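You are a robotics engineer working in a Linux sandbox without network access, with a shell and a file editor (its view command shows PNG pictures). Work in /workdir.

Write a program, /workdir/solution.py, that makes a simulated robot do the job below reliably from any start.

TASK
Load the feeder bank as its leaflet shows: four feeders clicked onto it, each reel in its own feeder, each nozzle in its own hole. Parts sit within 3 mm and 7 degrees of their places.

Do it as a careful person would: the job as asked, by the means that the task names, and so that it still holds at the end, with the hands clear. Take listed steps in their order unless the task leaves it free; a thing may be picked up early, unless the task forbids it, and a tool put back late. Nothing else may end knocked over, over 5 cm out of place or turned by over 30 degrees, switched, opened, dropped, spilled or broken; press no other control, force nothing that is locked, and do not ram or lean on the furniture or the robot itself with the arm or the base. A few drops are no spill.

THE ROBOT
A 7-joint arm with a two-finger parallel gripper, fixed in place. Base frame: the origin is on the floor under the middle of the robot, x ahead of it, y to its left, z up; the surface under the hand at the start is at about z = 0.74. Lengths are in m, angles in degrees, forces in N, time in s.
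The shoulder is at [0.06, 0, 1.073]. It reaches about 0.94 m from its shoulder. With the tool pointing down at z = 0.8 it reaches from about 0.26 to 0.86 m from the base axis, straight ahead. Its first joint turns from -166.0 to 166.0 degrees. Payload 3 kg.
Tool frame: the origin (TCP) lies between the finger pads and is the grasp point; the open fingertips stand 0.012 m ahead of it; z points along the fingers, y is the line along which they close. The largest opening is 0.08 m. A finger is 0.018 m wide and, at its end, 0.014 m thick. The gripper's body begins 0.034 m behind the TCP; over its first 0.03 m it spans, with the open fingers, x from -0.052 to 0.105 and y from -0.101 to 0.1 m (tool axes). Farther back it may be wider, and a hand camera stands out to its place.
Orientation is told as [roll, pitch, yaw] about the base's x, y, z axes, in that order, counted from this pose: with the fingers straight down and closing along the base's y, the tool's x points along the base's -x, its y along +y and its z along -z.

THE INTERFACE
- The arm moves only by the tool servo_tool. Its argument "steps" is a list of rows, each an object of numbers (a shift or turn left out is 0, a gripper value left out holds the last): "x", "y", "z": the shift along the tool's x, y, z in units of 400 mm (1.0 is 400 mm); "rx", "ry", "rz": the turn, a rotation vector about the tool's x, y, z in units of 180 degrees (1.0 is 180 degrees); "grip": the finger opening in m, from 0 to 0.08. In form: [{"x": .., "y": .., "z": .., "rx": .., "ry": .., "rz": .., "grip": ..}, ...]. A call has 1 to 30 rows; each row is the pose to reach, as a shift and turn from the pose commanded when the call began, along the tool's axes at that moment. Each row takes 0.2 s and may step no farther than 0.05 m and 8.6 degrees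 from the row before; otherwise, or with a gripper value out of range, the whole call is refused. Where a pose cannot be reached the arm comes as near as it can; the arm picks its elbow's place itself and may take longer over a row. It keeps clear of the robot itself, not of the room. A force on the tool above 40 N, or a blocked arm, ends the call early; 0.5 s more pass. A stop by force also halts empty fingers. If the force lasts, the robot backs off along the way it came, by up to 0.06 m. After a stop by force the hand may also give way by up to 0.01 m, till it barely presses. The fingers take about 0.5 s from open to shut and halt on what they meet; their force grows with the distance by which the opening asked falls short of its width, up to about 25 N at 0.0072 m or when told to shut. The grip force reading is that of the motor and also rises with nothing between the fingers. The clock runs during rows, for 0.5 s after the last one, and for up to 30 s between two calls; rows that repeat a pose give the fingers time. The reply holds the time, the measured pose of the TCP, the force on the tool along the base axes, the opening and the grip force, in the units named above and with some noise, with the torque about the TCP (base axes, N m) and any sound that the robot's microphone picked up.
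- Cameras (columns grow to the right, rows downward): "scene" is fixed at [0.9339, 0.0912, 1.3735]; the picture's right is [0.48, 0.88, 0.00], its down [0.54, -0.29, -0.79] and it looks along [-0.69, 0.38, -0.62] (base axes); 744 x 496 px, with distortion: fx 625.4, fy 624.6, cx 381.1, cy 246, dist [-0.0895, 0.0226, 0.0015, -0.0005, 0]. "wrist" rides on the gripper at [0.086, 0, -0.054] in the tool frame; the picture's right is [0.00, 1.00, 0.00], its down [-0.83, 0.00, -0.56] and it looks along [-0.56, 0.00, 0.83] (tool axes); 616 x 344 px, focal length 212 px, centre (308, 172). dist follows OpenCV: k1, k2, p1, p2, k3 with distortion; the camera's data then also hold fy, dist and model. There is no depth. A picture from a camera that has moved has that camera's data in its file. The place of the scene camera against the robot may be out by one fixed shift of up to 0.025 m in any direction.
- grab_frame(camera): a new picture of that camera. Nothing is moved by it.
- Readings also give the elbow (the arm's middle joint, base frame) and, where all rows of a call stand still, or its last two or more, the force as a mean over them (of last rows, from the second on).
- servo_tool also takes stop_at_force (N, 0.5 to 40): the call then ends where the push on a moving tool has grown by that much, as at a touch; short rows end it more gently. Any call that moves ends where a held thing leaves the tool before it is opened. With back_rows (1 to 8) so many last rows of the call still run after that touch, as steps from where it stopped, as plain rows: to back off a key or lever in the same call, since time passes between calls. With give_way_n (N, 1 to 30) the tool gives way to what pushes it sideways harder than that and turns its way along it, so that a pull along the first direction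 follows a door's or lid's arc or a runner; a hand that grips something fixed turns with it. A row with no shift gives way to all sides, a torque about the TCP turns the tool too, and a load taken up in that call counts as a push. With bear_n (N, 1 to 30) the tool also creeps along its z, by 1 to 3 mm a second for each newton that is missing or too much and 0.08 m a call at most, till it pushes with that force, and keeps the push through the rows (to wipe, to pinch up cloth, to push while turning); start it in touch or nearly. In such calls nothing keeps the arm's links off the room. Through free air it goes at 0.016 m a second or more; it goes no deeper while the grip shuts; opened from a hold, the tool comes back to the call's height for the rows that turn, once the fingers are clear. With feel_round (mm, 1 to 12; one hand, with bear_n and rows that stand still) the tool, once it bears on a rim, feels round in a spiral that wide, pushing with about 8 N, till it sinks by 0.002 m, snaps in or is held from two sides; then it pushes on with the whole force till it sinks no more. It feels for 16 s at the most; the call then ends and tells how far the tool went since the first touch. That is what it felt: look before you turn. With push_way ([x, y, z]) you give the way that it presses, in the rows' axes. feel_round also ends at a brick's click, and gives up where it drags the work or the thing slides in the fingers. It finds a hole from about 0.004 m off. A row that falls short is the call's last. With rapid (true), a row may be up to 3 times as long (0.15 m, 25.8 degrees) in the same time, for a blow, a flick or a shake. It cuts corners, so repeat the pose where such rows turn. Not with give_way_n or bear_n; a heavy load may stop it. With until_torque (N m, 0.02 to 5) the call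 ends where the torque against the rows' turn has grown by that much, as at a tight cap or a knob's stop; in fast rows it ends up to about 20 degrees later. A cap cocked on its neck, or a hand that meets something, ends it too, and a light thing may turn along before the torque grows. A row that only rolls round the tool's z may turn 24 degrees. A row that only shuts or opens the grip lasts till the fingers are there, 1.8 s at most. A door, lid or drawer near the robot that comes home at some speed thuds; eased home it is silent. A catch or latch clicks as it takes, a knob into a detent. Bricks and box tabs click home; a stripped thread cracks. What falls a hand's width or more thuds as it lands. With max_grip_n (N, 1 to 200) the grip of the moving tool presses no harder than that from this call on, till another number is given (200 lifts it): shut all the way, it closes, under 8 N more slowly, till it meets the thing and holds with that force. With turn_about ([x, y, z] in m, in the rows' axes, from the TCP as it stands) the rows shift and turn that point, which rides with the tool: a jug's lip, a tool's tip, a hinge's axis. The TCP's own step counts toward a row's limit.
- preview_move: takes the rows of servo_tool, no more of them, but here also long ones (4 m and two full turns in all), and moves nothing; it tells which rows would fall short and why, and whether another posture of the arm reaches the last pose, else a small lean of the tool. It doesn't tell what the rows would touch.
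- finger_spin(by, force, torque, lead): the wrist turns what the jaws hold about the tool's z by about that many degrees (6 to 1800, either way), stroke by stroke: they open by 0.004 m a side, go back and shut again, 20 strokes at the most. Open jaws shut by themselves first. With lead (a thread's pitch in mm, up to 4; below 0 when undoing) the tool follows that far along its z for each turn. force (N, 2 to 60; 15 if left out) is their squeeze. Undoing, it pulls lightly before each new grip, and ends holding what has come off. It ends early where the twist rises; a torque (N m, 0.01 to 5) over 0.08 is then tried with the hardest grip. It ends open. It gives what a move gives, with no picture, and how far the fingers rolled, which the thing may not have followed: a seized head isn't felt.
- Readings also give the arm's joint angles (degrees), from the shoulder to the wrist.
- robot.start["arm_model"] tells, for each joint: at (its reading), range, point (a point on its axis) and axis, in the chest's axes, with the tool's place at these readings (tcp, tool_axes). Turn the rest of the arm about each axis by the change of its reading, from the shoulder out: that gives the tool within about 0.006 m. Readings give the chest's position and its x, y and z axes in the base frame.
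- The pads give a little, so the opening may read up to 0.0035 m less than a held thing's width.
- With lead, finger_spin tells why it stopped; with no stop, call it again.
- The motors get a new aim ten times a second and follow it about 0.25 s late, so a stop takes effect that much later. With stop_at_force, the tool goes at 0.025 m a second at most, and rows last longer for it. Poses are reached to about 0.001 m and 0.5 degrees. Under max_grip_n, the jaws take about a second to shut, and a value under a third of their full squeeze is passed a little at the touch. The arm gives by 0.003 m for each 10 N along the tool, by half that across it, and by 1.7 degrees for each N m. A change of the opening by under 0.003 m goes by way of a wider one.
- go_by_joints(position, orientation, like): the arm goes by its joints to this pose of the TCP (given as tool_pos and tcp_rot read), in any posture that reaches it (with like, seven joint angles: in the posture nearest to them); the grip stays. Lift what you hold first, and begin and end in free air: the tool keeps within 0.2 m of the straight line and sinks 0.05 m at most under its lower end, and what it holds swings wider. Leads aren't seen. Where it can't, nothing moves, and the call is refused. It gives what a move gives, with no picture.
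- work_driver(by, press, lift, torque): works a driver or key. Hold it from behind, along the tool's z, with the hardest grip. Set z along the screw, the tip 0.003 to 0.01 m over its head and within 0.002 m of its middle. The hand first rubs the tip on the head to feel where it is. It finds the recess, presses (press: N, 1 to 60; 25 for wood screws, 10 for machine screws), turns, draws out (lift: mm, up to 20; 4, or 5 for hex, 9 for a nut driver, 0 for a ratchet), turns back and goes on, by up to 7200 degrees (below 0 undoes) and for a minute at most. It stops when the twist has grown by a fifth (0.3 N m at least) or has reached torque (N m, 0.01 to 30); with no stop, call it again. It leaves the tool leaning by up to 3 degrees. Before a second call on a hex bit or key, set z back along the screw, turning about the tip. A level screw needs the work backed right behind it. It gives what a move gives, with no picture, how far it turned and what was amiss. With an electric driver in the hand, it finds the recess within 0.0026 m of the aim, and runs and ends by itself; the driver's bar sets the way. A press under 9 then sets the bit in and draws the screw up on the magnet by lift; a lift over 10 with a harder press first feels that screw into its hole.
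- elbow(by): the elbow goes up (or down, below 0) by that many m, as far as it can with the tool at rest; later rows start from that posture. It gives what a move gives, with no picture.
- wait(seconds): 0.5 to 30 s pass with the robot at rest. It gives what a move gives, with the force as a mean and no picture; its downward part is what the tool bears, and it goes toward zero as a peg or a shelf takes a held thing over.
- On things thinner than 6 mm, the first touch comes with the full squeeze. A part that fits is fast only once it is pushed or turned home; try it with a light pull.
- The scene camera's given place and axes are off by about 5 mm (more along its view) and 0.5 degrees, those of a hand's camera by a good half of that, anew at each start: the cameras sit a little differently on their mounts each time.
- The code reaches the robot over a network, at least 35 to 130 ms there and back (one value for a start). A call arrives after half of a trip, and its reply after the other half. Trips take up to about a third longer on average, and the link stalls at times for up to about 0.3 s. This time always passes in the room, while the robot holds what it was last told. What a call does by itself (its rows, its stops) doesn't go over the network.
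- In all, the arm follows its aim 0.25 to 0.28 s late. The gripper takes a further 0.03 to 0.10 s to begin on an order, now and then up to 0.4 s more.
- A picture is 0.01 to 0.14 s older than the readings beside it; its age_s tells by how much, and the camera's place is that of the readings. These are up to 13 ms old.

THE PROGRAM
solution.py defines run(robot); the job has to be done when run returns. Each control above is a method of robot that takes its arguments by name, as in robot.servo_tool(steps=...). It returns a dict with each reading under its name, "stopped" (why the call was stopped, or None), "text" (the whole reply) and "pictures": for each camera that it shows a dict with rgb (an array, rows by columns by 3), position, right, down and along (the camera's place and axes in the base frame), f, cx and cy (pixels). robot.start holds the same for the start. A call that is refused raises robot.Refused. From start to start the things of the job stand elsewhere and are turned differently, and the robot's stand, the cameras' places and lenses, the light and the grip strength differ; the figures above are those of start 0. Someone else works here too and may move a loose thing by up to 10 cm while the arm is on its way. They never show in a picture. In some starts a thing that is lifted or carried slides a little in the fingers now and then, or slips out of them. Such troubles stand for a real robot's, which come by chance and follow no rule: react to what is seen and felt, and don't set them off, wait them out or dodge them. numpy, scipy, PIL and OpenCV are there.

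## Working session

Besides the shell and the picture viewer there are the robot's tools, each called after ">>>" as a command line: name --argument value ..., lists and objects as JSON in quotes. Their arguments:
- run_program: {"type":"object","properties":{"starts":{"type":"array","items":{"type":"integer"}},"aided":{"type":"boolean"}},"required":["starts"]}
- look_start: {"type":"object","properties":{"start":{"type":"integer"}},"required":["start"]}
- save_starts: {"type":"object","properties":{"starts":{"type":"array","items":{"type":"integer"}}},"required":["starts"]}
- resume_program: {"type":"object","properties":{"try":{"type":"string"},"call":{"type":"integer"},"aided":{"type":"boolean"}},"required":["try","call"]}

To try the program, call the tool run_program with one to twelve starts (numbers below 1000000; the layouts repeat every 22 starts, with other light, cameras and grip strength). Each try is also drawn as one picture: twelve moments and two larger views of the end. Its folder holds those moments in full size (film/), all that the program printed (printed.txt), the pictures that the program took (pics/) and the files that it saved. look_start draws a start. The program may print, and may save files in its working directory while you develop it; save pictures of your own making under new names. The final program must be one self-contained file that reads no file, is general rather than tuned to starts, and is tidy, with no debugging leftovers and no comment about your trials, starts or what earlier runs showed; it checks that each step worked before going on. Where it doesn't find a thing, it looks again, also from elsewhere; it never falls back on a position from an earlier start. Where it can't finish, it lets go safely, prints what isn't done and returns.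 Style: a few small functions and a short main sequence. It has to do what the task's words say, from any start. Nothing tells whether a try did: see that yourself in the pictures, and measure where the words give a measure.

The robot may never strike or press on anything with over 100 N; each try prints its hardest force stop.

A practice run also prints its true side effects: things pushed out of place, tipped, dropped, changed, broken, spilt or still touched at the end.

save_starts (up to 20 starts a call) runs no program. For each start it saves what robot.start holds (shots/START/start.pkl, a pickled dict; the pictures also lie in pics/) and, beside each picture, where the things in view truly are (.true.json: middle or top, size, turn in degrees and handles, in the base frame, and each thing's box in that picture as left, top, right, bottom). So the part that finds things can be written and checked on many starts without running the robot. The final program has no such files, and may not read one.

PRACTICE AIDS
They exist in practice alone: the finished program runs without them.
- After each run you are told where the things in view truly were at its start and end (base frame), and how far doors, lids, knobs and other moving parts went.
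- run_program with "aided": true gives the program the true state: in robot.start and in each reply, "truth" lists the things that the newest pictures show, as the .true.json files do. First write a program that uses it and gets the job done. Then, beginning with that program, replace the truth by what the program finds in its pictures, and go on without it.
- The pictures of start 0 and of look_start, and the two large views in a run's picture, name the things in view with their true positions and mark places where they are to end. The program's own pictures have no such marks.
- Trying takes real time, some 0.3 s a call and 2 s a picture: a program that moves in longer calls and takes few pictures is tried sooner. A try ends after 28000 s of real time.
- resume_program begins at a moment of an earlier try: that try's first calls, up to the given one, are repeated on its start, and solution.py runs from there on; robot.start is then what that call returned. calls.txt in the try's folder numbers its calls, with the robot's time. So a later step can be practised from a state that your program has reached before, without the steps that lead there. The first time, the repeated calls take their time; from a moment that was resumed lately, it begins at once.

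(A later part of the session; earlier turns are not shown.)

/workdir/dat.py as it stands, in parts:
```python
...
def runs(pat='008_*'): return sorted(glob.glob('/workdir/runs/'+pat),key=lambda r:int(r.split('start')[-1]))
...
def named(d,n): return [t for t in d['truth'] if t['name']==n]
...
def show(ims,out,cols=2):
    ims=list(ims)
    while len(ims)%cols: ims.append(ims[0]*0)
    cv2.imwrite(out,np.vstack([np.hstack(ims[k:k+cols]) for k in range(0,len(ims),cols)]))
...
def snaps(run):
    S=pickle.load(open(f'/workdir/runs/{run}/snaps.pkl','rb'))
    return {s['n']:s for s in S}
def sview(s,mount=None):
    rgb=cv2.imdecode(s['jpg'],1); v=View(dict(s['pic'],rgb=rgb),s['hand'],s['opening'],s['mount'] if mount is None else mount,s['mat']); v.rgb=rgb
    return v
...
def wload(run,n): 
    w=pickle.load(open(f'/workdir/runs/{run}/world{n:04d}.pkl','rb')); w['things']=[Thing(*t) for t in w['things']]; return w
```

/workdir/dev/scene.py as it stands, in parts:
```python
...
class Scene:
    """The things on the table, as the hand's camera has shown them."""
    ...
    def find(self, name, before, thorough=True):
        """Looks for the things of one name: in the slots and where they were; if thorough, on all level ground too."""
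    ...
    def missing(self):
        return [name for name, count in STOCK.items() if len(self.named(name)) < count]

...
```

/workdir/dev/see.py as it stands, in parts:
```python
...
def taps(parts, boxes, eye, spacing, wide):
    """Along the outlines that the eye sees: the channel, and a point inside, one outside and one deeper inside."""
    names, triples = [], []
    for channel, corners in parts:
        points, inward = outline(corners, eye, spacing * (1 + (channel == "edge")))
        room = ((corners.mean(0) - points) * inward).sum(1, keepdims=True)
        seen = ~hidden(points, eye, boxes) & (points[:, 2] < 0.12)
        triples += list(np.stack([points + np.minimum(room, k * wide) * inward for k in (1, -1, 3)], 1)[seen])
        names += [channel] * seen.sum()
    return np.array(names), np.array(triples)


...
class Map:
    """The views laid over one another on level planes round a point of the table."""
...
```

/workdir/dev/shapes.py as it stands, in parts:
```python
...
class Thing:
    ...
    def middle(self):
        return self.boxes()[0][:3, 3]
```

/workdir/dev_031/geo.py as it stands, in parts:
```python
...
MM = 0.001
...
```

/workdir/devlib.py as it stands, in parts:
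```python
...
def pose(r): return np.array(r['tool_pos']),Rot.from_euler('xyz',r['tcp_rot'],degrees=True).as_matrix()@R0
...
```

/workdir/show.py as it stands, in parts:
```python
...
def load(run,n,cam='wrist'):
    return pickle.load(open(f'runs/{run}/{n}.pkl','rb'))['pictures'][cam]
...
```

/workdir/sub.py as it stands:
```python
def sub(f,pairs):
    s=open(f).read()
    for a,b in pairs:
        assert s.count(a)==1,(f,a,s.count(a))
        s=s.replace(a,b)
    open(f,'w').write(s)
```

```bash
cd /workdir && cat dev/geo.py dev/boxes.py dev/kin.py dev/arm.py dev/trace.py dev/d2.py dev/d3.py dat.py
```

```text
import contextlib
import copy
import dataclasses
import itertools
import re
import warnings
from collections import Counter, namedtuple

import cv2
import numpy as np
from scipy import ndimage
from scipy.spatial.transform import Rotation

MM = 0.001
TABLE = 0.74


def shift(x=0.0, y=0.0, z=0.0):
    pose = np.eye(4)
    pose[:3, 3] = x, y, z
    return pose


def turn(x=0.0, y=0.0, z=0.0):
    """The turn by a rotation vector in degrees."""
    pose = np.eye(4)
    pose[:3, :3] = cv2.Rodrigues(np.radians([float(x), float(y), float(z)]))[0]
    return pose


def inv(pose):
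    return np.linalg.inv(pose)


def apply(pose, points):
    return np.asarray(points) @ pose[:3, :3].T + pose[:3, 3]


def rotvec(pose):
    return np.degrees(cv2.Rodrigues(pose[:3, :3])[0][:, 0])


def heading(vector):
    return np.degrees(np.arctan2(vector[1], vector[0]))


def level(pose, rest):
    """The pose set flat on the table, resting in a given way."""
    return shift(*pose[:2, 3], TABLE) @ turn(z=heading(pose[:3, 0])) @ rest


DOWN = turn(y=180)


def box(x, y, z):
    """A box between the given limits (mm), as a pose whose axes are as long as its half sides."""
    limits = np.array([x, y, z], float) * MM
    return shift(*limits.mean(1)) @ np.diag([*np.ptp(limits, axis=1) / 2, 1])


def gaps(these, those, exact=30):
    """How far (mm) each of these boxes stays from the nearest of those; only a lower bound beyond `exact`."""
    a, b = np.array(these)[:, None, :3], np.array(those)[None, :, :3]
    apart = (np.abs(a[..., 3] - b[..., 3]) - np.abs(a[..., :3]).sum(-1) - np.abs(b[..., :3]).sum(-1)).max(-1)
    i, j = np.nonzero(apart < exact * MM)
    a, b = a[i, 0].swapaxes(1, 2), b[0, j].swapaxes(1, 2)
    sides = np.concatenate([a[:, :3], b[:, :3]], 1)
    axes = np.concatenate([sides, np.cross(a[:, :3, None], b[:, None, :3]).reshape(-1, 9, 3)], 1)
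    axes /= np.linalg.norm(axes, axis=2, keepdims=True) + 1e-15
    spans = np.abs(axes @ sides.swapaxes(1, 2)).sum(2)
    apart[i, j] = np.where(spans > 1e-4, np.abs(axes @ (b - a)[:, 3, :, None])[..., 0] - spans, -1).max(1)
    return apart.min(1) / MM


TABLE_TOP = shift(z=TABLE) @ box((-1500, 1500), (-1500, 1500), (-500, 0))
HAND = [box((-24, 24), (-101, 101), (-65, -34)), box((-32, 32), (-105, 105), (-150, -65)),
        box((-52, -24), (-19, 19), (-80, -34)), box((66, 106), (-17, 17), (-80, -35)),
        box((24, 80), (-8, 8), (-105, -58)), box((-55, 55), (-60, 60), (-200, -100)),
        box((-70, 70), (-70, 70), (-290, -170))]


def fingers(opening):
    half = opening / MM / 2
    return [box((-9, 9), (side * half, side * (half + thick)), length)
            for side in (-1, 1) for thick, length in ((14, (-8, 13)), (19, (-18, -8)), (27, (-34, -18)))]


class Chain:
    """The arm's kinematics, from the model that the robot gives."""

    def __init__(self, start):
        model = start["arm_model"]
        chest = shift(*start["chest position"])
        chest[:3, :3] = np.transpose(start["chest axes"])
        self.zero = np.array(model["at"])
        self.low, self.high = np.transpose(model["range"]) + [[3], [-3]]
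        self.points = np.c_[apply(chest, model["point"]), np.ones(7)]
        self.axes = np.array(model["axis"]) @ chest[:3, :3].T
        self.axes /= np.linalg.norm(self.axes, axis=1, keepdims=True)
        self.twists = np.zeros((7, 4, 4))
        self.twists[:, :3, :3] = np.cross(np.eye(3), self.axes[:, None])
        self.twists[:, :3, 3] = np.cross(self.points[:, :3], self.axes)
        self.tool = chest @ shift(*model["tcp"])
        self.tool[:3, :3] = Rotation.from_matrix(chest[:3, :3] @ np.transpose(model["tool_axes"])).as_matrix()

    def forward(self, joints):
        """The tool's pose, and a point on each joint's axis and that axis."""
        angles = np.radians(joints - self.zero)[:, None, None]
        steps = np.eye(4) + np.sin(angles) * self.twists + (1 - np.cos(angles)) * self.twists @ self.twists
        links = np.array(list(itertools.accumulate(steps, np.matmul)))[:, :3]
        return (np.r_[links[-1], [[0, 0, 0, 1]]] @ self.tool, (links @ self.points[..., None])[..., 0],
                (links[..., :3] @ self.axes[..., None])[..., 0])

    def solve(self, goal, near=None):
        """Joint angles for a tool pose, elbow up or close to `near`; None if out of reach."""
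        bearing = heading(goal[:3, 3] - self.points[0, :3])
        roll = bearing - heading(goal[:3, 1]) + 90
        middle = (self.low[6] + self.high[6]) / 2
        joints = np.array([bearing, 20, 0, 115, 0, 50, (roll - middle + 180) % 360 - 180 + middle] if near is None else near)
        for _ in range(40):
            joints = np.clip(joints, self.low, self.high)
            pose, points, axes = self.forward(joints)
            error = np.r_[(goal - pose)[:3, 3] / MM, 3 * rotvec(goal @ inv(pose))]
            if np.abs(error).max() < 0.05:
                return joints
            ease = np.array([.3, 1, .2, 1, .4, 1, 1]) * np.clip(self.slack(joints) / 15, 0.1, 1)
            slope = np.r_[np.radians(np.cross(axes, pose[:3, 3] - points)).T / MM, 3 * axes.T] * ease
            step = ease * (slope.T @ np.linalg.solve(slope @ slope.T + 0.01 * np.eye(6), error))
            joints = joints + step / max(1, np.abs(step).max() / 25)
        return None

    def slack(self, joints):
        return np.minimum(joints - self.low, self.high - joints)

    def forearm(self, joints):
        elbow, wrist = self.forward(joints)[1][[3, 5]]
        frame = shift(*elbow)
        frame[:3, :3] = np.linalg.svd([wrist - elbow])[2].T
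        length = (wrist - elbow) @ frame[:3, 0] / MM
        return frame @ box((0, length + 60 * np.sign(length)), (-70, 70), (-70, 70))

    def strain(self, joints):
        """Grows as the joints near their limits and the elbow straightens."""
        tight = np.maximum(1 - self.slack(joints) / 15, 0).sum()
        return tight + 2 * tight ** 2 + max(0, 55 - joints[3]) / 10 + abs(joints[2]) / 90


class Trouble(Exception):
    """A step did not work out."""


class Arm:
    """Moves the tool, and keeps track of what it holds and of how many feeders it has heard click in and not out."""

    GIVE = np.array([0.15, 0.15, 0.3]) * MM

    def __init__(self, robot):
        self.robot, self.chain, self.clicks = robot, Chain(robot.start), 0
        self.held = self.grasp = self.origin = None
        self.note(robot.start)

    def note(self, reply):
        self.pose = shift(*reply["tool_pos"])
        self.pose[:3, :3] = Rotation.from_euler("xyz", reply["tcp_rot"], degrees=True).as_matrix()
        self.pose = self.pose @ DOWN
        self.opening, self.force = reply["gripper_width"], np.array(reply["force"])
        self.joints, self.stopped = np.array(reply["joint angles"]), reply["stopped"]
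        heard = " ".join(re.findall("heard.*", reply["text"]))
        self.clicks += heard.count("snap") - heard.count("pop")
        if self.held:
            self.held.pose = self.pose @ inv(self.grasp.pose)
            if self.opening < 0.85 * self.grasp.width or "left the tool" in (self.stopped or ""):
                lost, self.held = self.held, None
                raise Trouble(f"the {lost.name} is not between the fingers")

    def bulk(self):
        """The boxes that ride with the tool, in its frame."""
        return HAND + fingers(self.opening) + (self.held.boxes(inv(self.grasp.pose)) if self.held else [])

    def jump(self, goal, joints=None):
        """Goes to a pose by the joints, which lands more exactly than a straight line does."""
        joints = self.chain.solve(goal, self.joints) if joints is None else joints
        if joints is None:
            raise Trouble("a pose is out of reach")
        with warnings.catch_warnings(action="ignore"):
            angles = Rotation.from_matrix((goal @ DOWN)[:3, :3]).as_euler("xyz", degrees=True)
        self.note(self.robot.go_by_joints(position=goal[:3, 3].tolist(), orientation=angles.tolist(),
                                          like=joints.tolist()))
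        if self.stopped:
            raise Trouble("the arm was stopped on its way")

    def creep(self, goal, step=0.005):
        """Goes straight to a pose in short exact steps, and tells whether nothing was in the way."""
        way = (goal - self.pose)[:3, 3]
        for left in np.linspace(1, 0, int(np.linalg.norm(way) / step + 0.9) + 1)[1:]:
            self.jump(shift(*-way * left) @ goal)
            if np.linalg.norm(self.force) > 6:
                return False
        return True

    def slide(self, way, step=0.005, **options):
        """Shifts the tool smoothly along a way given in the base's axes, and tells whether it ran to its end."""
        count = min(29, int(np.linalg.norm(way) / step)) + 1
        row = np.array(way) @ self.pose[:3, :3] / 0.4 / count
        self.note(self.robot.servo_tool(steps=[dict(zip("xyz", (row * k).tolist())) for k in range(1, count + 1)],
                                        **options))
        return not self.stopped

    def bear(self, force, depth):
        """Sinks slowly, by a given depth at most, until it pushes with a force."""
        self.slide([0, 0, -depth], 0.001, stop_at_force=force)

    def feel(self):
        """Feels round on a rim for the hole, and sinks into it."""
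        self.note(self.robot.servo_tool(steps=[{}] * 10, bear_n=10, feel_round=4, push_way=(-self.pose[2, :3]).tolist()))

    def ease(self, load):
        """Takes all strain off the arm but a downward load (N)."""
        axes = self.pose[:3, :3]
        self.slide(axes @ (self.GIVE * ((self.force - [0, 0, load]) @ axes)))

    def grip(self, opening, force=60):
        self.note(self.robot.servo_tool(steps=[{"grip": float(min(opening, 0.08))}] * 2, max_grip_n=force))

    def raised(self, pose, height, near):
        """The pose lifted to a height, drawn in as far as the reach demands, and its joint angles."""
        for inward in np.arange(0, 0.15, 0.02):
            lifted = shift(*-inward * pose[:2, 3], max(height - pose[2, 3], 0)) @ pose
            joints = self.chain.solve(lifted, near)
            if joints is not None:
                return lifted, joints
        raise Trouble("the hand cannot be raised")

    def clears(self, start, end, obstacles):
        """Whether the swing between two postures keeps well clear of the obstacles."""
        riding = self.bulk()
        for joints in np.linspace(start, end, int(np.abs(end - start).max() / 2) + 2):
            pose = self.chain.forward(joints)[0]
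            if gaps([pose @ part for part in riding] + [self.chain.forearm(joints)], obstacles).min() < 25:
                return False
        return True

    def travel(self, goal, obstacles):
        """Goes up as far as the obstacles demand, across, and down to a pose in free air."""
        posture = self.chain.solve(goal)
        for height in np.arange(0.84, 1.25, 0.03):
            (top, start), (over, end) = self.raised(self.pose, height, self.joints), self.raised(goal, height, posture)
            if self.clears(start, end, obstacles + [TABLE_TOP]):
                self.creep(top, 0.06)
                for joints in np.linspace(start, end, int(np.abs(end - start).max() / 45) + 2)[1:]:
                    self.jump(self.chain.forward(joints)[0], joints)
                if self.creep(goal, 0.04):
                    return
                break
        raise Trouble("the way is blocked")


# ---- development tracing (not part of the final program)
import pickle, time, traceback, functools
_log = open("log.txt", "w"); _st = {"t": 0, "n": 0, "truth": [], "snaps": []}
def _L(*a): print(f"{_st['n']:4d} {_st['t']:6.1f}", *a, file=_log, flush=True)
def _v(x, d=1): return "[" + " ".join(f"{v:.{d}f}" for v in np.ravel(x)) + "]"
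def _p(P): return _v(P[:3, 3] * 1000) + f" yaw{heading(P[:3, 1]) - 90:.1f} up{_v(P[2, :3], 2)}"
def _true(thing):
    key = {"feeder": "tape feeder", "reel": "mini reel", "nozzle": "placer nozzle", "bank": "feeder bank"}.get(thing.kind, thing.name)
    c = apply(thing.pose, {"feeder": [0, 0, .019], "nozzle": [0, 0, .016], "bank": [0, 0, -.011]}.get(thing.kind, [0, 0, 0]))
    ts = [t for t in _st["truth"] if t["name"] == key]
    if not ts: return ""
    t = min(ts, key=lambda t: np.linalg.norm(t["centre"] - c))
    return f"TRUE{_v((t['centre'] - c) @ thing.pose[:3, :3] * 1000)} yaw{t['yaw']} tilt{t['tilt']}"
class _Spy:
    def __init__(s, r): s.r, s.start, s.Refused = r, r.start, r.Refused
    def __getattr__(s, name):
        def call(**k):
            if name == "go_by_joints" and "drop" in _st:
                _span = 1.0 if np.hypot(*(k["position"] - _st["arm"].pose[:3, 3])[:2]) < 0.04 else 2.0; _st["drop"] -= _span
            if name == "go_by_joints" and _st.get("drop", 1) < 0:
                arm, share = _st["arm"], min(0.9, 1 + _st.pop("drop") / _span); joints = arm.joints + share * (np.array(k["like"]) - arm.joints); P = arm.chain.forward(joints)[0]
                s.r.go_by_joints(position=P[:3, 3].tolist(), orientation=Rotation.from_matrix((P @ DOWN)[:3, :3]).as_euler("xyz", degrees=True).tolist(), like=joints.tolist())
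                way = (np.array(k["position"]) - P[:3, 3]) @ P[:3, :3]; way *= min(1, 0.08 / (1e-6 + np.linalg.norm(way))) / 0.4
                g = s.r.servo_tool(steps=[dict(zip("xyz", (way * j / 4).tolist()), grip=min(0.08, arm.opening + 0.012)) for j in range(1, 5)])
                _L("INJECTED DROP", arm.held.name, _v(np.array(g["tool_pos"]) * 1000, 0), re.findall("heard.*", g["text"]))
                s.r.wait(seconds=0.5); _st["n"] += 5
                s.r.servo_tool(steps=[{"grip": 0}]); return s.r.wait(seconds=0.5)
            _st["n"] += 1
            try: g = getattr(s.r, name)(**k)
            except s.Refused as e: _L("REFUSED", name, str(e)[:200]); raise
            _st["t"] = g.get("t", _st["t"])
            if name == "grab_frame":
                _st["truth"] = g.get("truth", []); _st["pic"] = g["pictures"]["wrist"]; return g
            heard = re.findall("heard.*", g["text"]); F = np.linalg.norm(g["force"])
            off = np.abs(np.subtract(k["like"], g["joint angles"])).max() if "like" in k else 0
            if heard or g["stopped"] or F > 4.5 or "bear_n" in k or off > 12:
                _L("   .", name[:5], _v(np.array(g["tool_pos"]) * 1000), "F", _v(g["force"]), "w", g["gripper_width"], heard, re.sub("stopped in row (.*): the force on the tool changed by as much.*", r"touch\1", g["stopped"] or "")[:80], f"posture off {off:.0f}" if off > 12 else "")
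            return g
        return call
def _wrap(owner, name, before=None, after=None):
    f = owner[name] if isinstance(owner, dict) else getattr(owner, name)
    def g(*a, **k):
        if before: before(*a, **k)
        try: r = f(*a, **k)
        except Trouble as e:
            if not hasattr(e, "told"): e.told = 1; _L("TROUBLE", name, e, [x.name for x in traceback.extract_tb(e.__traceback__) if x.name != "g"])
            raise
        if after: after(r, *a, **k)
        return r
    owner.__setitem__(name, g) if isinstance(owner, dict) else setattr(owner, name, g)
def _move(tag):
    def f(scene, m):
        g = m.grasp.pose; H = m.thing.pose @ g; G = m.goal @ (m.grasp.then or m.grasp).pose
        _L(tag, m.thing.name, f"cost {m.cost:.1f} w{m.grasp.width * 1000:.0f} g{_v(g[:3, 3] * 1000, 0)} lean {np.degrees(np.arccos(min(1, -H[2, 2]))):.0f}/{np.degrees(np.arccos(min(1, -G[2, 2]))):.0f} to", _v(m.goal[:3, 3] * 1000, 0), f"cpu{time.process_time():.0f}")
    return f
_fit0 = fit
def fit(thing, views, *a, **k):
    P = thing.pose; r = _fit0(thing, views, *a, **k)
    if len(views) == 1:
        E = inv(P) @ thing.pose; _L("   fit", thing.name, "hand" if "frame" in k else "", f"{r:.2f}/{thing.in_view}", _v(E[:3, 3] * 1000), _v(rotvec(E)), _true(thing))
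    return r
def _snapped(view, scene):
    _st["snaps"].append(dict(n=_st["n"], pic={k: v for k, v in _st["pic"].items() if k != "rgb"}, jpg=cv2.imencode(".png", _st["pic"]["rgb"])[1], hand=scene.arm.pose, opening=scene.arm.opening,
        things=[(t.name, t.pose) for t in scene.things], truth=_st["truth"], mat=scene.mat, mount=scene.mount))
def _surveyed(r, scene):
    _L("SURVEY", len(scene.views), "views; missing", scene.missing(), f"cpu{time.process_time():.0f}", *[f"{t.name[:3]}{t.kind[0]}:{t.support:.2f}" for t in scene.things])
    odd = {str(t["centre"]): t for s in _st["snaps"][-6:] for t in s["truth"] if t["name"] in ("mini reel", "tape feeder", "placer nozzle") and t["tilt"] > 4}
    for t in odd.values(): _L("   odd", t["name"], t["centre"], t["yaw"], t["tilt"], t["foot_top_z"])
    pickle.dump(dict(things=[(t.name, t.pose) for t in scene.things], mat=scene.map.window("mat", 0, 0, 0).copy(), corner=scene.map.corner,
        start={**scene.arm.robot.start, "pictures": {"wrist": {k: v for k, v in scene.arm.robot.start["pictures"]["wrist"].items() if k != "rgb"}}}), open(f"world{_st['n']:04d}.pkl", "wb"))
_wrap(globals(), "mount", _move("MOUNT")); _wrap(globals(), "set_aside", _move("ASIDE")); _wrap(globals(), "prop_up", _move("PROP")); _wrap(globals(), "fill"); _wrap(globals(), "free_nozzles")
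_wrap(globals(), "secure", lambda s: s.arm.clicks != 4 and len(seated(s)) >= 4 and _L("SECURE clicks", s.arm.clicks, "done", len(seated(s))))
_wrap(globals(), "let_go", lambda s: _L("LET GO", s.arm.held and s.arm.held.name))
def _searched(r, scene, suspect):
    for t in scene.things:
        if t.name in CUES and (t.name == suspect.name or t.pose[2, 2] < .97) and t not in seated(scene).values(): _L("SEARCHED", t.name, f"{t.support:.2f}", _p(t.pose), _true(t), f"cpu{time.process_time():.0f}")
def _searching(scene, suspect):
    _L("SEARCH", suspect.name, _v(suspect.pose[:3, 3] * 1000, 0), "missing", scene.missing(), [f"{t.support:.2f}" for t in scene.named(suspect.name)], f"cpu{time.process_time():.0f}")
    pickle.dump(dict(things=[(t.name, t.pose, t.support) for t in scene.things], suspect=(suspect.name, suspect.pose)), open(f"search{_st['n']:04d}.pkl", "wb"))
_wrap(Scene, "search", _searching, _searched)
_wrap(Scene, "snap", None, _snapped); _wrap(Scene, "survey", None, _surveyed)
_wrap(Scene, "calibrate", None, lambda r, s: _L("mount", _v(s.mount[:3, 3] * 1000), _v(rotvec(s.mount), 2), "bank", _p(s.bank.pose), f"{s.bank.support:.2f}"))
_run = run
_picks = Counter(); _rng = np.random.default_rng(0)
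def _picked(r, scene, thing, grasp):
    _picks[thing.kind] += 1; _st["arm"] = scene.arm
    if (thing.kind, _picks[thing.kind]) in _st["drops"]: _st["drop"] = _st["drops"][thing.kind, _picks[thing.kind]]
_wrap(globals(), "pick", None, _picked); _wrap(globals(), "release", lambda *a: _st.pop("drop", 0))
def _resumed(scene, arm):
    scene.things = [Thing(n, np.array(P)) for n, P in STATE["things"]]; scene.bank = scene.named("bank")[0]
    scene.mount, scene.mat, scene.calibrated = np.array(STATE["mount"]), np.array(STATE["mat"]), True
    arm.clicks = sum(t.kind == "feeder" for t in seated(scene).values())
def run(robot):
    global _rng
    spy = _Spy(robot); _rng = np.random.default_rng(int(sum(robot.start["pictures"]["wrist"]["rgb"][::50, ::50].sum((0, 1)))) if robot.start.get("pictures") else 0)
    _st["drops"] = drops(_rng) if "drops" in globals() else {}
    if "STATE" in globals():
        spy.start = {**STATE["start"], **robot.start, "pictures": STATE["start"]["pictures"]}; _wrap(Scene, "__init__", None, lambda r, s, a: _resumed(s, a))
    try: (experiment if "experiment" in globals() else _run)(spy)
    finally: _L("END", f"cpu{time.process_time():.0f}"); pickle.dump(_st["snaps"], open("snaps.pkl", "wb"))
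def drops(rng): return {('feeder', int(rng.integers(1, 5))): rng.uniform(0.3, 4), ('reel', int(rng.integers(1, 5))): rng.uniform(0.3, 4), ('nozzle', 1): rng.uniform(0.3, 4)}
def drops(rng): return {('feeder', int(rng.integers(1, 5))): rng.uniform(0.3, 4), ('reel', int(rng.integers(1, 5))): rng.uniform(0.3, 4)}
import pickle,glob,time,sys,numpy as np
for f in 'geo boxes kin arm shapes see scene plan job'.split(): exec(compile(open(f'/workdir/dev/{f}.py').read(),f,'exec'))
np.set_printoptions(precision=2,suppress=True,linewidth=200)
def runs(pat='008_*'): return sorted(glob.glob('/workdir/runs/'+pat),key=lambda r:int(r.split('start')[-1]))
def data(r): return pickle.load(open(r+'/data.pkl','rb'))
def TP(t,top=False): return shift(t['centre'][0],t['centre'][1],t['foot_top_z'][1] if top else t['centre'][2])@turn(z=t['yaw'])
def named(d,n): return [t for t in d['truth'] if t['name']==n]
def tool_of(r):
    T=shift(*r['tool_pos']); T[:3,:3]=Rotation.from_euler('xyz',r['tcp_rot'],degrees=True).as_matrix(); return T@DOWN
def mount0(start):
    p=start['pictures']['wrist']; C=shift(*p['position']); C[:3,:3]=np.transpose([p[a] for a in('right','down','along')]); return inv(tool_of(start))@C
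def views(d):
    mat=mat_colour(d['views'][1][1]['rgb']); V={}
    for n,p,r in d['views']:
        V[n]=View(p,tool_of(r),r['gripper_width'],mount0(d['start']),mat); V[n].rgb=p['rgb']
    return V
def draw(view,things,s=2,others=(),reach=1.5):
    im=cv2.resize((255*(view.rgb[...,::-1]/255.)**.8).astype('u1'),None,fx=s,fy=s,interpolation=cv2.INTER_CUBIC)
    im[cv2.resize(np.isnan(view.images['light']).astype('u1'),None,fx=s,fy=s,interpolation=0)>0]//=2
    for t in things:
        r=edges(t,view,[b for o in list(things)+list(others) if o is not t for b in o.boxes()],reach*MM)
        for p,row in zip(view.project(r[:,:3]),r):
            ok=abs(row[6])<max(row[8],MM) and row[7]>.4
            cv2.circle(im,tuple((((p+.5)*s-.5)*16).astype(int).tolist()),14,(255,0,255) if ok else (0,255,255),-1,cv2.LINE_AA,4)
    return im
def show(ims,out,cols=2):
    ims=list(ims)
    while len(ims)%cols: ims.append(ims[0]*0)
    cv2.imwrite(out,np.vstack([np.hstack(ims[k:k+cols]) for k in range(0,len(ims),cols)]))
def calib(d,V):
    S=[v for n,v in V.items() if n[:2] in('s0','s1') or n[0]=='c']
    t=Thing('bank',TP(named(d,'feeder bank')[0],1))
    fit(t,S,[],FLAT,10,(5,5,8,.5,.5,.5)); fit(t,S,[],FLAT,3,(5,5,8,.5,.5,.5))
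    M=inv(S[0].hand)@S[0].pose
    for v in V.values(): v.pose=v.hand@M
    return t
def truths(d):
    out=[]
    R=named(d,'mini reel'); R=sorted(R,key=lambda t:(inv(TP(R[0]))@TP(t))[0,3])
    for t,n in zip(R,('white','yellow','blue','red')): out.append((n+' reel',TP(t)))
    for t in named(d,'placer nozzle'): out.append(('nozzle',TP(t)@shift(z=-.016)))
    for t in named(d,'tape feeder'): out.append(('feeder',TP(t)@shift(y=.001,z=-.019) if t['tilt']<20 else TP(t)))
    for n in('feeder stand','reel stand'): out+=[(n,TP(t,1)) for t in named(d,n)]
    for t in d['truth']:
        if 'leaflet' in t['name']: out.append(('leaflet',shift(*t['centre'][:2],.74)@turn(z=t['yaw'])@shift(y=-.0965)))
    return out
def err(T,t):
    c=[P for n,P in T if n in t.name and (n!='feeder' or t.name=='feeder')]
    if not c: return np.zeros(4)+999
    P=min(c,key=lambda P:np.linalg.norm((P-t.pose)[:3,3])); E=inv(P)@t.pose
    return np.r_[E[:3,3]*1000,(heading(E[:3,1])-90+90)%180-90]
def world(d,V):
    S=[v for n,v in V.items() if n[:2] in('s0','s1') or n[0]=='c']; bank=calib(d,V); T=truths(d); things=[bank]
    for n,P in T:
        if n=='nozzle':
            c=[Thing(k+' nozzle',P) for k in('green','orange')]; things.append(max(c,key=lambda t:fit(t,S,[])))
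        elif n=='feeder' and P[2,2]>.9 and abs(P[2,3]-.753)>.0004 and P[2,3]<.7526:
            c=[Thing(n,shift(*P[:2,3],.74)@turn(z=heading(P[:3,0])+y+e)@SHAPES[n].rests[k]@shift(z=-.019)) for y in(0,180) for k,e in((1,-7),(2,7),(1,7),(2,-7))]
            things.append(max(c,key=lambda t:fit(t,S,[],(20,20,2,5,5,15))))
        else: things.append(Thing(n,P))
    return things
def rest_of(things,t): return [b for x in things if x is not t for b in x.boxes()]
def snaps(run):
    S=pickle.load(open(f'/workdir/runs/{run}/snaps.pkl','rb'))
    return {s['n']:s for s in S}
def sview(s,mount=None):
    rgb=cv2.imdecode(s['jpg'],1); v=View(dict(s['pic'],rgb=rgb),s['hand'],s['opening'],s['mount'] if mount is None else mount,s['mat']); v.rgb=rgb
    return v
def sthings(s): return [Thing(*t) for t in s['things']]
def wload(run,n): 
    w=pickle.load(open(f'/workdir/runs/{run}/world{n:04d}.pkl','rb')); w['things']=[Thing(*t) for t in w['things']]; return w
```

```bash
cd /workdir && cat sub.py && python3 - <<'E'
from sub import sub
sub('dev/see.py',"    return np.array(names), np.array(triples)\n","    return np.array(names, str), np.reshape(triples, (-1, 3, 3))\n")
E
diff <(sed -n '/def guesses(self, shape/,/return kept/p' dev_031/see.py) <(sed -n '/def guesses(self, shape/,/return kept/p' dev/see.py); ls runs | tail -60 | tr '\n' ' '; cat t37.py t29.py
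```

```text
def sub(f,pairs):
    s=open(f).read()
    for a,b in pairs:
        assert s.count(a)==1,(f,a,s.count(a))
        s=s.replace(a,b)
    open(f,'w').write(s)
3,11c3,5
<         names, pairs = [], []
<         for eye in np.array([(0, 0, 4), (2, 1, 3), (-1, 2, 3), (-2, -1, 3), (1, -2, 3)]) * 0.1:
<             for channel, corners in marks(shape, rest):
<                 points, inward = outline(corners, eye, 20 * MM)
<                 depth = np.minimum(((corners.mean(0) - points) * inward).sum(1, keepdims=True), 3.5 * MM)
<                 seen = ~hidden(points, eye, [rest @ part for part in shape.boxes]) & (points[:, 2] < 0.12)
<                 pairs += list(np.stack([points + depth * inward, points - 3.5 * MM * inward], 1)[seen])
<                 names += [channel] * seen.sum()
<         pairs, found = np.array(pairs), []
---
>         eyes = np.array([(0, 0, 4), (2, 1, 3), (-1, 2, 3), (-2, -1, 3), (1, -2, 3)]) * 0.1
>         seen = [taps(marks(shape, rest), [rest @ part for part in shape.boxes], eye, 20 * MM, 3.5 * MM) for eye in eyes]
>         (names, pairs), found = map(np.concatenate, zip(*seen)), []
021_start45 022_start47 023_start44 024_start44 025_start44 026_start44 027_start44 028_start44 029_start44 030_start44 031_start52 031_start53 031_start54 031_start55 031_start56 031_start57 031_start58 031_start59 031_start60 031_start61 031_start62 031_start63 032_start44 033_start44 034_start44 035_start44 036_start64 036_start65 036_start66 036_start67 036_start68 036_start69 036_start70 036_start71 036_start72 036_start73 037_start44 038_start44 039_start74 039_start75 039_start76 039_start77 039_start78 039_start79 039_start80 039_start81 039_start82 039_start83 040_start52 041_start44 042_start44 043_start44 044_start44 045_start44 046_start74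 046_start76 046_start77 046_start79 046_start81 046_start83 from t29 import case,report,CASES
from dat import *
TR=pickle.load(open('v/TR.pkl','rb'))
def lost(k):
    run,n=CASES[k]; p=None
    for l in open(f'runs/{run}/log.txt'):
        if int(l.split()[0])<=n and ('INJECTED' in l or 'left the tool' in l): p=np.array(re.search(r'\[(.*?)\]',l).group(1).split(),float)*MM
    return p
if __name__=='__main__':
  for k in map(int,sys.argv[2:]):
    name,views,things,tr=case(k,int(sys.argv[1])); c=lost(k); m=Map(views,c[:2],.16); t0=time.time()
    bulk=[b for t in things for b in t.boxes()]; h=Hunt(name,views,[t.boxes()[0] for t in things]+[TABLE_TOP]); res=[]
    for ch,size,place,count in CUES[name].blobs:
        for p in m.blobs(ch,size,bulk+[TABLE_TOP])[:count]:
            x,P=h.around(p,size,place); t=Thing(name,P); fit(t,views,bulk,FREE,5); ok=np.linalg.norm(apply(t.pose,[0,0,.019*(name=='feeder')])-tr['centre'])<.004 and (k not in TR or alike(t.pose,TR[k],.008,10))
            res.append(f"{'*' if ok else ''}{ch[0]}{x:.2f}/{t.support:.2f}")
            if ok and name!='feeder': pickle.dump(t.pose,open(f'v/pose{k}.pkl','wb'))
    print(k,np.round((tr['centre']-c)*1000),f'{time.time()-t0:.0f}s',*res,flush=True)
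from t27 import *
NAMES=['feeder']*6+['white reel','blue reel','white reel','blue reel','red reel']
AT[10]=(.705,-.067,.763); CASES[9]=('039_start83',423)
def case(k,count=6):
    run,n=CASES[k]; S=survey(run,n,count); w=wload(run,n); name=NAMES[k]; key='tape feeder' if name=='feeder' else 'mini reel'
    T=[t for s in S for t in s['truth'] if t['name']==key]; tr=min(T,key=lambda t:np.linalg.norm(np.subtract(t['centre'],AT[k])))
    def real(t):
        if t.name!=name: return True
        c=apply(t.pose,[0,0,.019 if name=='feeder' else 0]); return any(np.linalg.norm(c-x['centre'])<.004 and x['centre']!=tr['centre'] and np.linalg.norm(np.subtract(x['centre'],tr['centre']))>.005 for x in T)
    return name,[sview(s) for s in S],[t for t in w['things'] if real(t)],tr
def report(t,tr):
    c=apply(t.pose,[0,0,.019 if t.name=='feeder' else 0]); tilt=np.degrees(np.arccos(t.pose[2,2])) if t.name=='feeder' else np.degrees(np.arcsin(abs(t.pose[2,0])))
    return f"err{np.round((c-tr['centre'])*1000,1)} tilt {tilt:.0f}/{tr['tilt']}"
FACES=[("dark",block((-8.4,8.4),(-75.5,-32.7),(12.5,45.5))),("light",block((-4.5,4.5),(-71.2,-41),(46,))),("green",block((-6,6),(-76.3,),(19,37.5)))]+[("edge",block((s*9,),(-74.5,76),(0,44.5))) for s in SIDES]
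def probes(marks,boxes,wide):
    eyes=Rotation.random(150,0).apply([0,0,.35]); P=[];C=[]
    for eye in eyes:
        pairs,names=[],[]
        for channel,corners in marks:
            points,inward=outline(corners,eye,(8 if channel!='edge' else 16)*MM)
            depth=np.minimum(((corners.mean(0)-points)*inward).sum(1,keepdims=True),wide)
            seen=~hidden(points+depth*inward*.5,eye,boxes)&(depth[:,0]>1.2*MM)
            pairs+=list(np.stack([points+depth*inward,points-wide*inward],1)[seen]); names+=[channel]*seen.sum()
        if len(names)<2: pairs,names=[np.zeros((2,3))],[marks[0][0]]
        ch=np.linspace(0,len(names)-1,40).astype(int); P.append(np.array(pairs)[ch]); C.append(np.array(names)[ch])
    return eyes,np.array(P,'f4'),np.array(C)
def score(poses,views,pr):
    eyes,P,C=pr; total=np.zeros(len(poses)); chans=list(np.unique(C)); idx=np.searchsorted(chans,C); free=C=='edge'
    for v in views:
        local=(inv(v.pose)@poses).astype('f4'); k=(-np.einsum('nij,ni->nj',local[:,:3,:3],local[:,:3,3])@eyes.T).argmax(1)
        p=P[k].reshape(len(k),-1,3)@local[:,:3,:3].swapaxes(1,2)+local[:,None,:3,3]
        uv=(v.focal*p[...,:2]/p[...,2:]+v.centre).astype('f4'); uv[...,1]=np.clip(uv[...,1],-1,340)+344*np.repeat(idx[k],2,1)
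        im=np.vstack([v.images['light' if c=='edge' else c] for c in chans]); val=cv2.remap(im,uv,None,cv2.INTER_LINEAR,borderValue=np.nan)
        d=val[:,::2]-val[:,1::2]; d=np.where(free[k],np.abs(d)-.25,d); total+=np.nansum(np.clip(d,-.35,.7),1)
    return total/len(views)/40
def anchors(views,things,channel,size,count):
    bank=[t for t in things if t.name=='bank'][0]; m=Map(views,bank.pose[:2,3],.46); lev=np.arange(1,40,2)
    vol=np.array([cv2.GaussianBlur(p,(0,0),size/2/m.CELL)-cv2.GaussianBlur(p,(0,0),size*1.5/m.CELL) for p in (m.window(channel,0,0,l) for l in lev)])
    from scipy import ndimage
    pk=np.argwhere((vol==ndimage.maximum_filter(vol,(1,5,5)))&m.reachable); pk=pk[np.argsort(-vol[tuple(pk.T)])[:2000]]
    pts=m.corner+np.c_[pk[:,1:],lev[pk[:,0]]]*m.CELL
    ok=gaps([shift(*p)@box((-1,1),(-1,1),(-1,1)) for p in pts],[b for t in things for b in t.boxes()]+[TABLE_TOP])>2
    return pts[ok][:count]
def search(name,views,things,verbose=None):
    shape=SHAPES[name]; rng=np.random.default_rng(0); solid=[t.boxes()[0] for t in things]+[TABLE_TOP]; bulk=[b for t in things for b in t.boxes()]+[TABLE_TOP]
    ch,size,at,mk=('dark',.014,shift(0,.054,-.029),FACES) if name=='feeder' else (name.split()[0],.035,np.eye(4),shape.marks)
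    A=anchors(views,things,ch,size,120); chains=np.array([shift(*p) for p in A])
    if verbose is not None: d=np.linalg.norm(A-verbose,axis=1); print('  anchor rank',np.nonzero(d<(.07 if name=='feeder' else .02))[0][:8])
    for keep,tries,mm,deg,wide in ((120,250,4,180,7),(60,100,5,20,7),(30,150,4,10,5),(15,200,3,5,3.5),(8,200,1.5,2.5,3)):
        pr=probes(mk,shape.boxes,wide*MM); step=np.tile(np.eye(4),(len(chains),tries,1,1))
        step[:,1:,:3,:3]=Rotation.from_rotvec(rng.normal(0,deg,(len(chains)*(tries-1),3)),degrees=True).as_matrix().reshape(len(chains),-1,3,3); step[:,1:,:3,3]=rng.normal(0,mm*MM,(len(chains),tries-1,3))
        T=(chains[:,None]@step).reshape(-1,4,4); g=gaps(T@at@shape.boxes[0],solid,12); s=np.full(len(T),-1.); ok=(g>-2*wide)
        s[ok]=score(T[ok]@at,views,pr)-np.maximum(-g[ok]-2,0)*.01
        s=s.reshape(len(chains),-1); best=T.reshape(len(chains),-1,4,4)[range(len(chains)),s.argmax(1)]; order=np.argsort(-s.max(1))[:keep]; chains=best[order]; sc=s.max(1)[order]
    return chains@at,sc
if __name__=='__main__':
    ims=[]
    for k in map(int,sys.argv[2:]):
        name,views,things,tr=case(k,int(sys.argv[1])); t0=time.time(); poses,sc=search(name,views,things,tr['centre']); print(k,name,len(views),f'{time.time()-t0:.0f}s')
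        for P,s in list(zip(poses,sc))[:8:2]:
            t=Thing(name,P); a=report(t,tr); fit(t,views,[b for x in things for b in x.boxes()],FREE,5); print(f'   {s:.3f}',a,f'| fit {t.support:.2f}',report(t,tr))Traceback (most recent call last):
  File "<stdin>", line 2, in <module>
TypeError: sub() takes 2 positional arguments but 3 were given
```

```bash
cd /workdir && python3 - <<'E'
from sub import sub
sub('dev/see.py',[("    return np.array(names), np.array(triples)\n","    return np.array(names, str), np.reshape(triples, (-1, 3, 3))\n")])
E
cat t27.py | head -30
cat > t43.py <<'E'
# offline replay of the first survey with the present code
from dat import *
class FakeArm: pass
def replay(run):
    S=snaps(run); ws=sorted(glob.glob(f'runs/{run}/world*.pkl')); n=int(ws[0][-8:-4]); w=wload(run,n)
    use=[s for k,s in S.items() if k<=n][-9:]
    sc=Scene.__new__(Scene); sc.things=[]; sc.suspect=None
    mount=[s for k,s in S.items() if k>n][0]['mount']
    sc.views=[sview(s,mount) for s in use]; sc.bank=[t for t in w['things'] if t.name=='bank'][0]
    sc.map=Map(sc.views,sc.bank.pose[:2,3],.46); before=[sc.bank]; t0=time.time()
    for thorough,name in itertools.product((False,True),sc.missing()):
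        sc.find(name,before,thorough); sc.bank=(sc.named('bank') or [sc.bank])[0]
    d=[min([np.linalg.norm(t.middle()-x.middle())/MM for x in sc.named(t.name)],default=999) for t in w['things']]
    print(run,len(sc.things),len(w['things']),sc.missing(),f'maxdiff {max(d):.1f} {time.time()-t0:.0f}s',flush=True)
for r in sys.argv[1:]: replay(r)
E
(python3 t43.py 039_start74 039_start75 039_start76 039_start77 039_start78 031_start52 031_start53 031_start54 031_start55 031_start56 031_start57 > v/a.txt 2>&1 &) ; python3 t43.py 039_start79 039_start80 039_start81 039_start82 039_start83 031_start58 031_start59 031_start60 031_start61 031_start62 031_start63; sleep 15; cat v/a.txt
```

```text
from dat import *
CASES=[('039_start76',106),('039_start79',193),('039_start80',215),('039_start82',223),('039_start77',349),('039_start74',214),
       ('039_start74',373),('039_start79',593),('039_start81',306),('039_start83',397),('031_start52',444)]
def survey(run,n,count=18):
    S=snaps(run); log=[l.split() for l in open(f'runs/{run}/log.txt') if 'SURVEY' in l]; k=[int(l[3]) for l in log if int(l[0])==n][0]
    return [s for m,s in S.items() if m<=n][-k:][:count]
AT={0:(.161,.561,.815),1:(.146,.486,.78),2:(.367,.481,.825),3:(.371,.486,.766),4:(.406,.486,.809),5:(.47,.201,.762),6:(.72,-.029,.764),7:(.483,.515,.763),8:(.29,.555,.805),9:(.609,.6,.812),10:(.75,-.1,.763)}
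def crop(v,c,r=70,out=260):
    p=v.project(np.array([c]))[0]; im=cv2.getRectSubPix(v.rgb,(2*r,2*r),tuple(p.tolist()))
    return cv2.resize((255*(im[...,::-1]/255.)**.7).astype('u1'),(out,out),interpolation=cv2.INTER_CUBIC)
if __name__=='__main__':
    ims=[]
    for k in map(int,sys.argv[1:]):
        S=survey(*CASES[k],6); ims+=[crop(sview(s),AT[k],60,230) for s in S]+[np.zeros((230,230,3),'u1')]*(6-len(S))
    show(ims,'v/a.png',6)
039_start79 14 14 [] maxdiff 0.3 38s
039_start80 14 14 [] maxdiff 660.3 39s
039_start81 14 14 [] maxdiff 0.3 38s
039_start82 14 14 [] maxdiff 0.8 60s
039_start83 14 14 [] maxdiff 0.7 48s
031_start58 14 14 [] maxdiff 2.4 57s
031_start59 14 14 [] maxdiff 0.3 51s
031_start60 14 14 [] maxdiff 0.7 69s
031_start61 14 14 [] maxdiff 0.6 44s
031_start62 13 14 ['orange nozzle'] maxdiff 999.0 70s
031_start63 14 14 [] maxdiff 0.9 36s
039_start74 14 14 [] maxdiff 0.6 54s
039_start75 14 14 [] maxdiff 0.8 53s
039_start76 14 14 [] maxdiff 602.3 42s
039_start77 14 14 [] maxdiff 0.5 66s
039_start78 14 14 [] maxdiff 1.7 56s
031_start52 14 14 [] maxdiff 1.0 70s
031_start53 14 14 [] maxdiff 0.6 69s
031_start54 14 14 [] maxdiff 0.5 46s
031_start55 14 14 [] maxdiff 0.7 62s
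031_start56 14 14 [] maxdiff 1.3 36s
```

```bash
cd /workdir && cat v/a.txt | tail -2; for r in 039_start80 039_start76 031_start62; do grep -m1 SURVEY runs/$r/log.txt | cut -c1-230; done
cat >> t43.py <<'E'
E
sed -i "s/    print(run,len/    [print('  ',t.name,t.middle(),[(x.middle(),round(x.support,2)) for x in sc.named(t.name)]) for t,e in zip(w['things'],d) if e>5]\n    print(run,len/" t43.py; python3 t43.py 039_start80 & python3 t43.py 039_start76; wait
```

```text
031_start55 14 14 [] maxdiff 0.7 62s
031_start56 14 14 [] maxdiff 1.3 36s
  37   48.4 SURVEY 9 views; missing [] cpu44 leal:0.58 banb:0.96 fees:0.56 rees:0.58 feef:0.50 feef:0.47 feef:0.46 feef:0.46 whir:0.56 blur:0.55 yelr:0.61 redr:0.60 gren:0.75 oran:0.78
  33   47.7 SURVEY 9 views; missing [] cpu51 leal:0.59 banb:0.95 fees:0.61 rees:0.62 feef:0.51 feef:0.45 feef:0.44 feef:0.44 whir:0.67 blur:0.64 yelr:0.71 redr:0.63 gren:0.67 oran:0.81
  59  114.2 SURVEY 15 views; missing [] cpu89 leal:0.78 banb:0.90 fees:0.57 rees:0.57 feef:0.46 feef:0.45 feef:0.44 feef:0.66 whir:0.62 blur:0.41 yelr:0.53 redr:0.44 gren:0.78 oran:0.78
   leaflet [0.6  0.2  0.87] [(array([0.31, 0.72, 0.87]), np.float64(0.66))]
039_start76 14 14 [] maxdiff 602.3 52s
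   leaflet [0.52 0.64 0.87] [(array([ 0.43, -0.01,  0.87]), np.float64(0.57))]
039_start80 14 14 [] maxdiff 660.3 52s
```

```bash
cd /workdir && cat > t44.py <<'E'
from dat import *
for run in sys.argv[1:]:
    S=snaps(run); T={t['name']:t for s in S.values() for t in s['truth']}
    print(run,[(n,t['centre'],t['yaw']) for n,t in T.items() if 'leaf' in n], list(T))
    ks=[k for k in S if k<40][-9:]
    show([cv2.resize(sview(S[k]).rgb[...,::-1],None,fx=.8,fy=.8) for k in ks],f'v/{run}.png',3)
E
python3 t44.py 039_start76 039_start80
```

```text
039_start76 [('feeder bank leaflet', [0.307, 0.746, 0.873], -2.0)] ['feeder bank', 'mini reel', 'placer nozzle', 'tape feeder', 'reel stand', 'feeder stand', 'feeder bank leaflet', 'thumb nut']
039_start80 [('feeder bank leaflet', [0.54, 0.66, 0.873], -45.0)] ['feeder bank', 'mini reel', 'placer nozzle', 'tape feeder', 'reel stand', 'thumb nut', 'finger guard', 'drive fan', 'feeder stand', 'feeder bank leaflet']
```

View /workdir/v/039_start76.png

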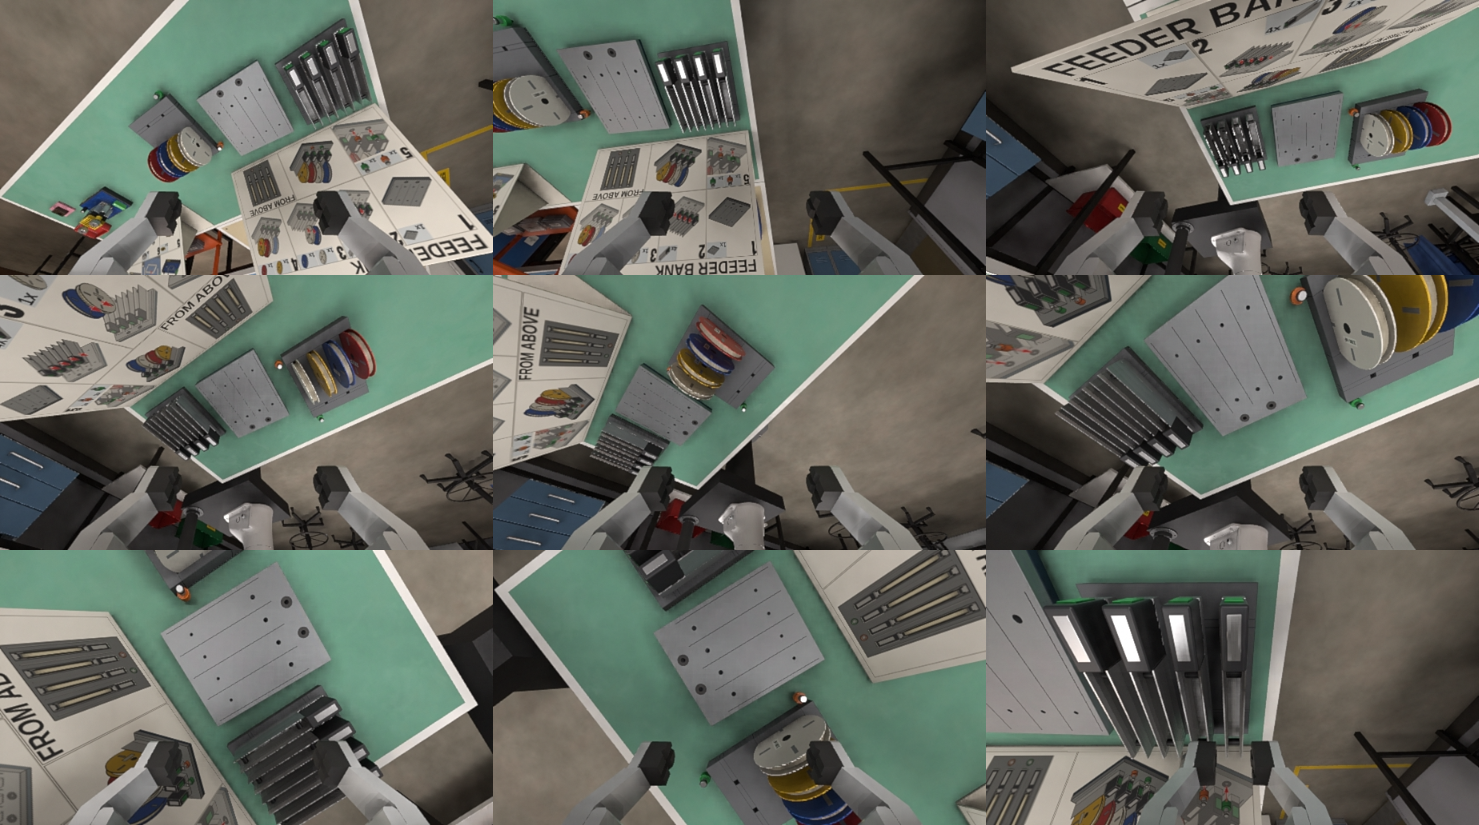

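```bash
cd /workdir && ls shots | tr '\n' ' '; ls shots/0 shots/0/pics; cat > t45.py <<'E'
from dat import *
import json
LT={}
for k in range(22):
    for f in glob.glob(f'shots/{k}/pics/*.true.json'):
        j=json.load(open(f)); j=j if isinstance(j,list) else j.get('things',j)
        for t in j:
            if 'leaflet' in t['name']: LT.setdefault(k,{})[t['name']]=t.get('centre') or t.get('middle')
for r in runs('031_*')+runs('039_*')+runs('019_*'):
    ws=sorted(glob.glob(r+'/world*.pkl'))
    if not ws: continue
    run=r.split('/')[-1]; w=wload(run,int(ws[0][-8:-4])); k=int(run.split('start')[1])%22
    b=[t for t in w['things'] if t.name=='bank'][0]
    print(run,k,[(t.middle()[:2],np.linalg.norm((t.middle()-b.middle())[:2]).round(2)) for t in w['things'] if t.name=='leaflet'],LT.get(k))
E
python3 t45.py
```

```text
0 1 10 11 12 13 14 15 16 17 18 19 2 20 21 22 23 24 25 26 27 28 29 3 30 31 32 33 34 35 36 37 38 39 4 5 6 7 8 9 shots/0:
pics
start.pkl

shots/0/pics:
000_scene.json
000_scene.png
000_scene.true.json
000_wrist.json
000_wrist.png
000_wrist.true.json
031_start52 8 [(array([0.77, 0.18]), np.float64(0.24))] None
031_start53 9 [(array([0.74, 0.21]), np.float64(0.22))] {'feeder bank leaflet': [0.749, 0.223, 0.873]}
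031_start54 10 [(array([0.31, 0.73]), np.float64(0.22))] None
031_start55 11 [(array([0.46, 0.67]), np.float64(0.21))] None
031_start56 12 [(array([0.54, 0.73]), np.float64(0.2))] None
031_start57 13 [(array([0.45, 0.78]), np.float64(0.35))] None
031_start58 14 [(array([0.52, 0.64]), np.float64(0.27))] {'feeder bank leaflet': [0.54, 0.66, 0.873]}
031_start59 15 [(array([0.29, 0.79]), np.float64(0.22))] None
031_start60 16 [(array([0.47, 0.68]), np.float64(0.22))] None
031_start61 17 [(array([0.37, 0.78]), np.float64(0.25))] {'feeder bank leaflet': [0.365, 0.799, 0.873]}
031_start62 18 [(array([0.45, 0.79]), np.float64(0.27))] None
031_start63 19 [(array([0.78, 0.25]), np.float64(0.21))] None
039_start74 8 [(array([0.77, 0.19]), np.float64(0.24))] None
039_start75 9 [(array([0.74, 0.21]), np.float64(0.21))] {'feeder bank leaflet': [0.749, 0.223, 0.873]}
039_start76 10 [(array([0.6, 0.2]), np.float64(0.39))] None
039_start77 11 [(array([0.46, 0.67]), np.float64(0.21))] None
039_start78 12 [(array([0.54, 0.73]), np.float64(0.2))] None
039_start79 13 [(array([0.45, 0.78]), np.float64(0.34))] None
039_start80 14 [(array([0.52, 0.64]), np.float64(0.27))] {'feeder bank leaflet': [0.54, 0.66, 0.873]}
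039_start81 15 [(array([0.29, 0.79]), np.float64(0.22))] None
039_start82 16 [(array([0.47, 0.68]), np.float64(0.21))] None
039_start83 17 [(array([0.37, 0.78]), np.float64(0.25))] {'feeder bank leaflet': [0.365, 0.799, 0.873]}
019_start44 0 [(array([0.36, 0.73]), np.float64(0.22))] {'feeder bank leaflet': [0.365, 0.749, 0.873]}
019_start45 1 [(array([0.74, 0.29]), np.float64(0.19))] {'feeder bank leaflet': [0.752, 0.307, 0.873]}
019_start46 2 [(array([0.37, 0.73]), np.float64(0.22))] None
019_start47 3 [(array([0.77, 0.19]), np.float64(0.22))] None
019_start48 4 [(array([0.6 , 0.61]), np.float64(0.25))] None
019_start49 5 [(array([0.47, 0.68]), np.float64(0.19))] None
019_start50 6 [(array([0.72, 0.2 ]), np.float64(0.44))] None
019_start51 7 [(array([0.52, 0.64]), np.float64(0.2))] None
```

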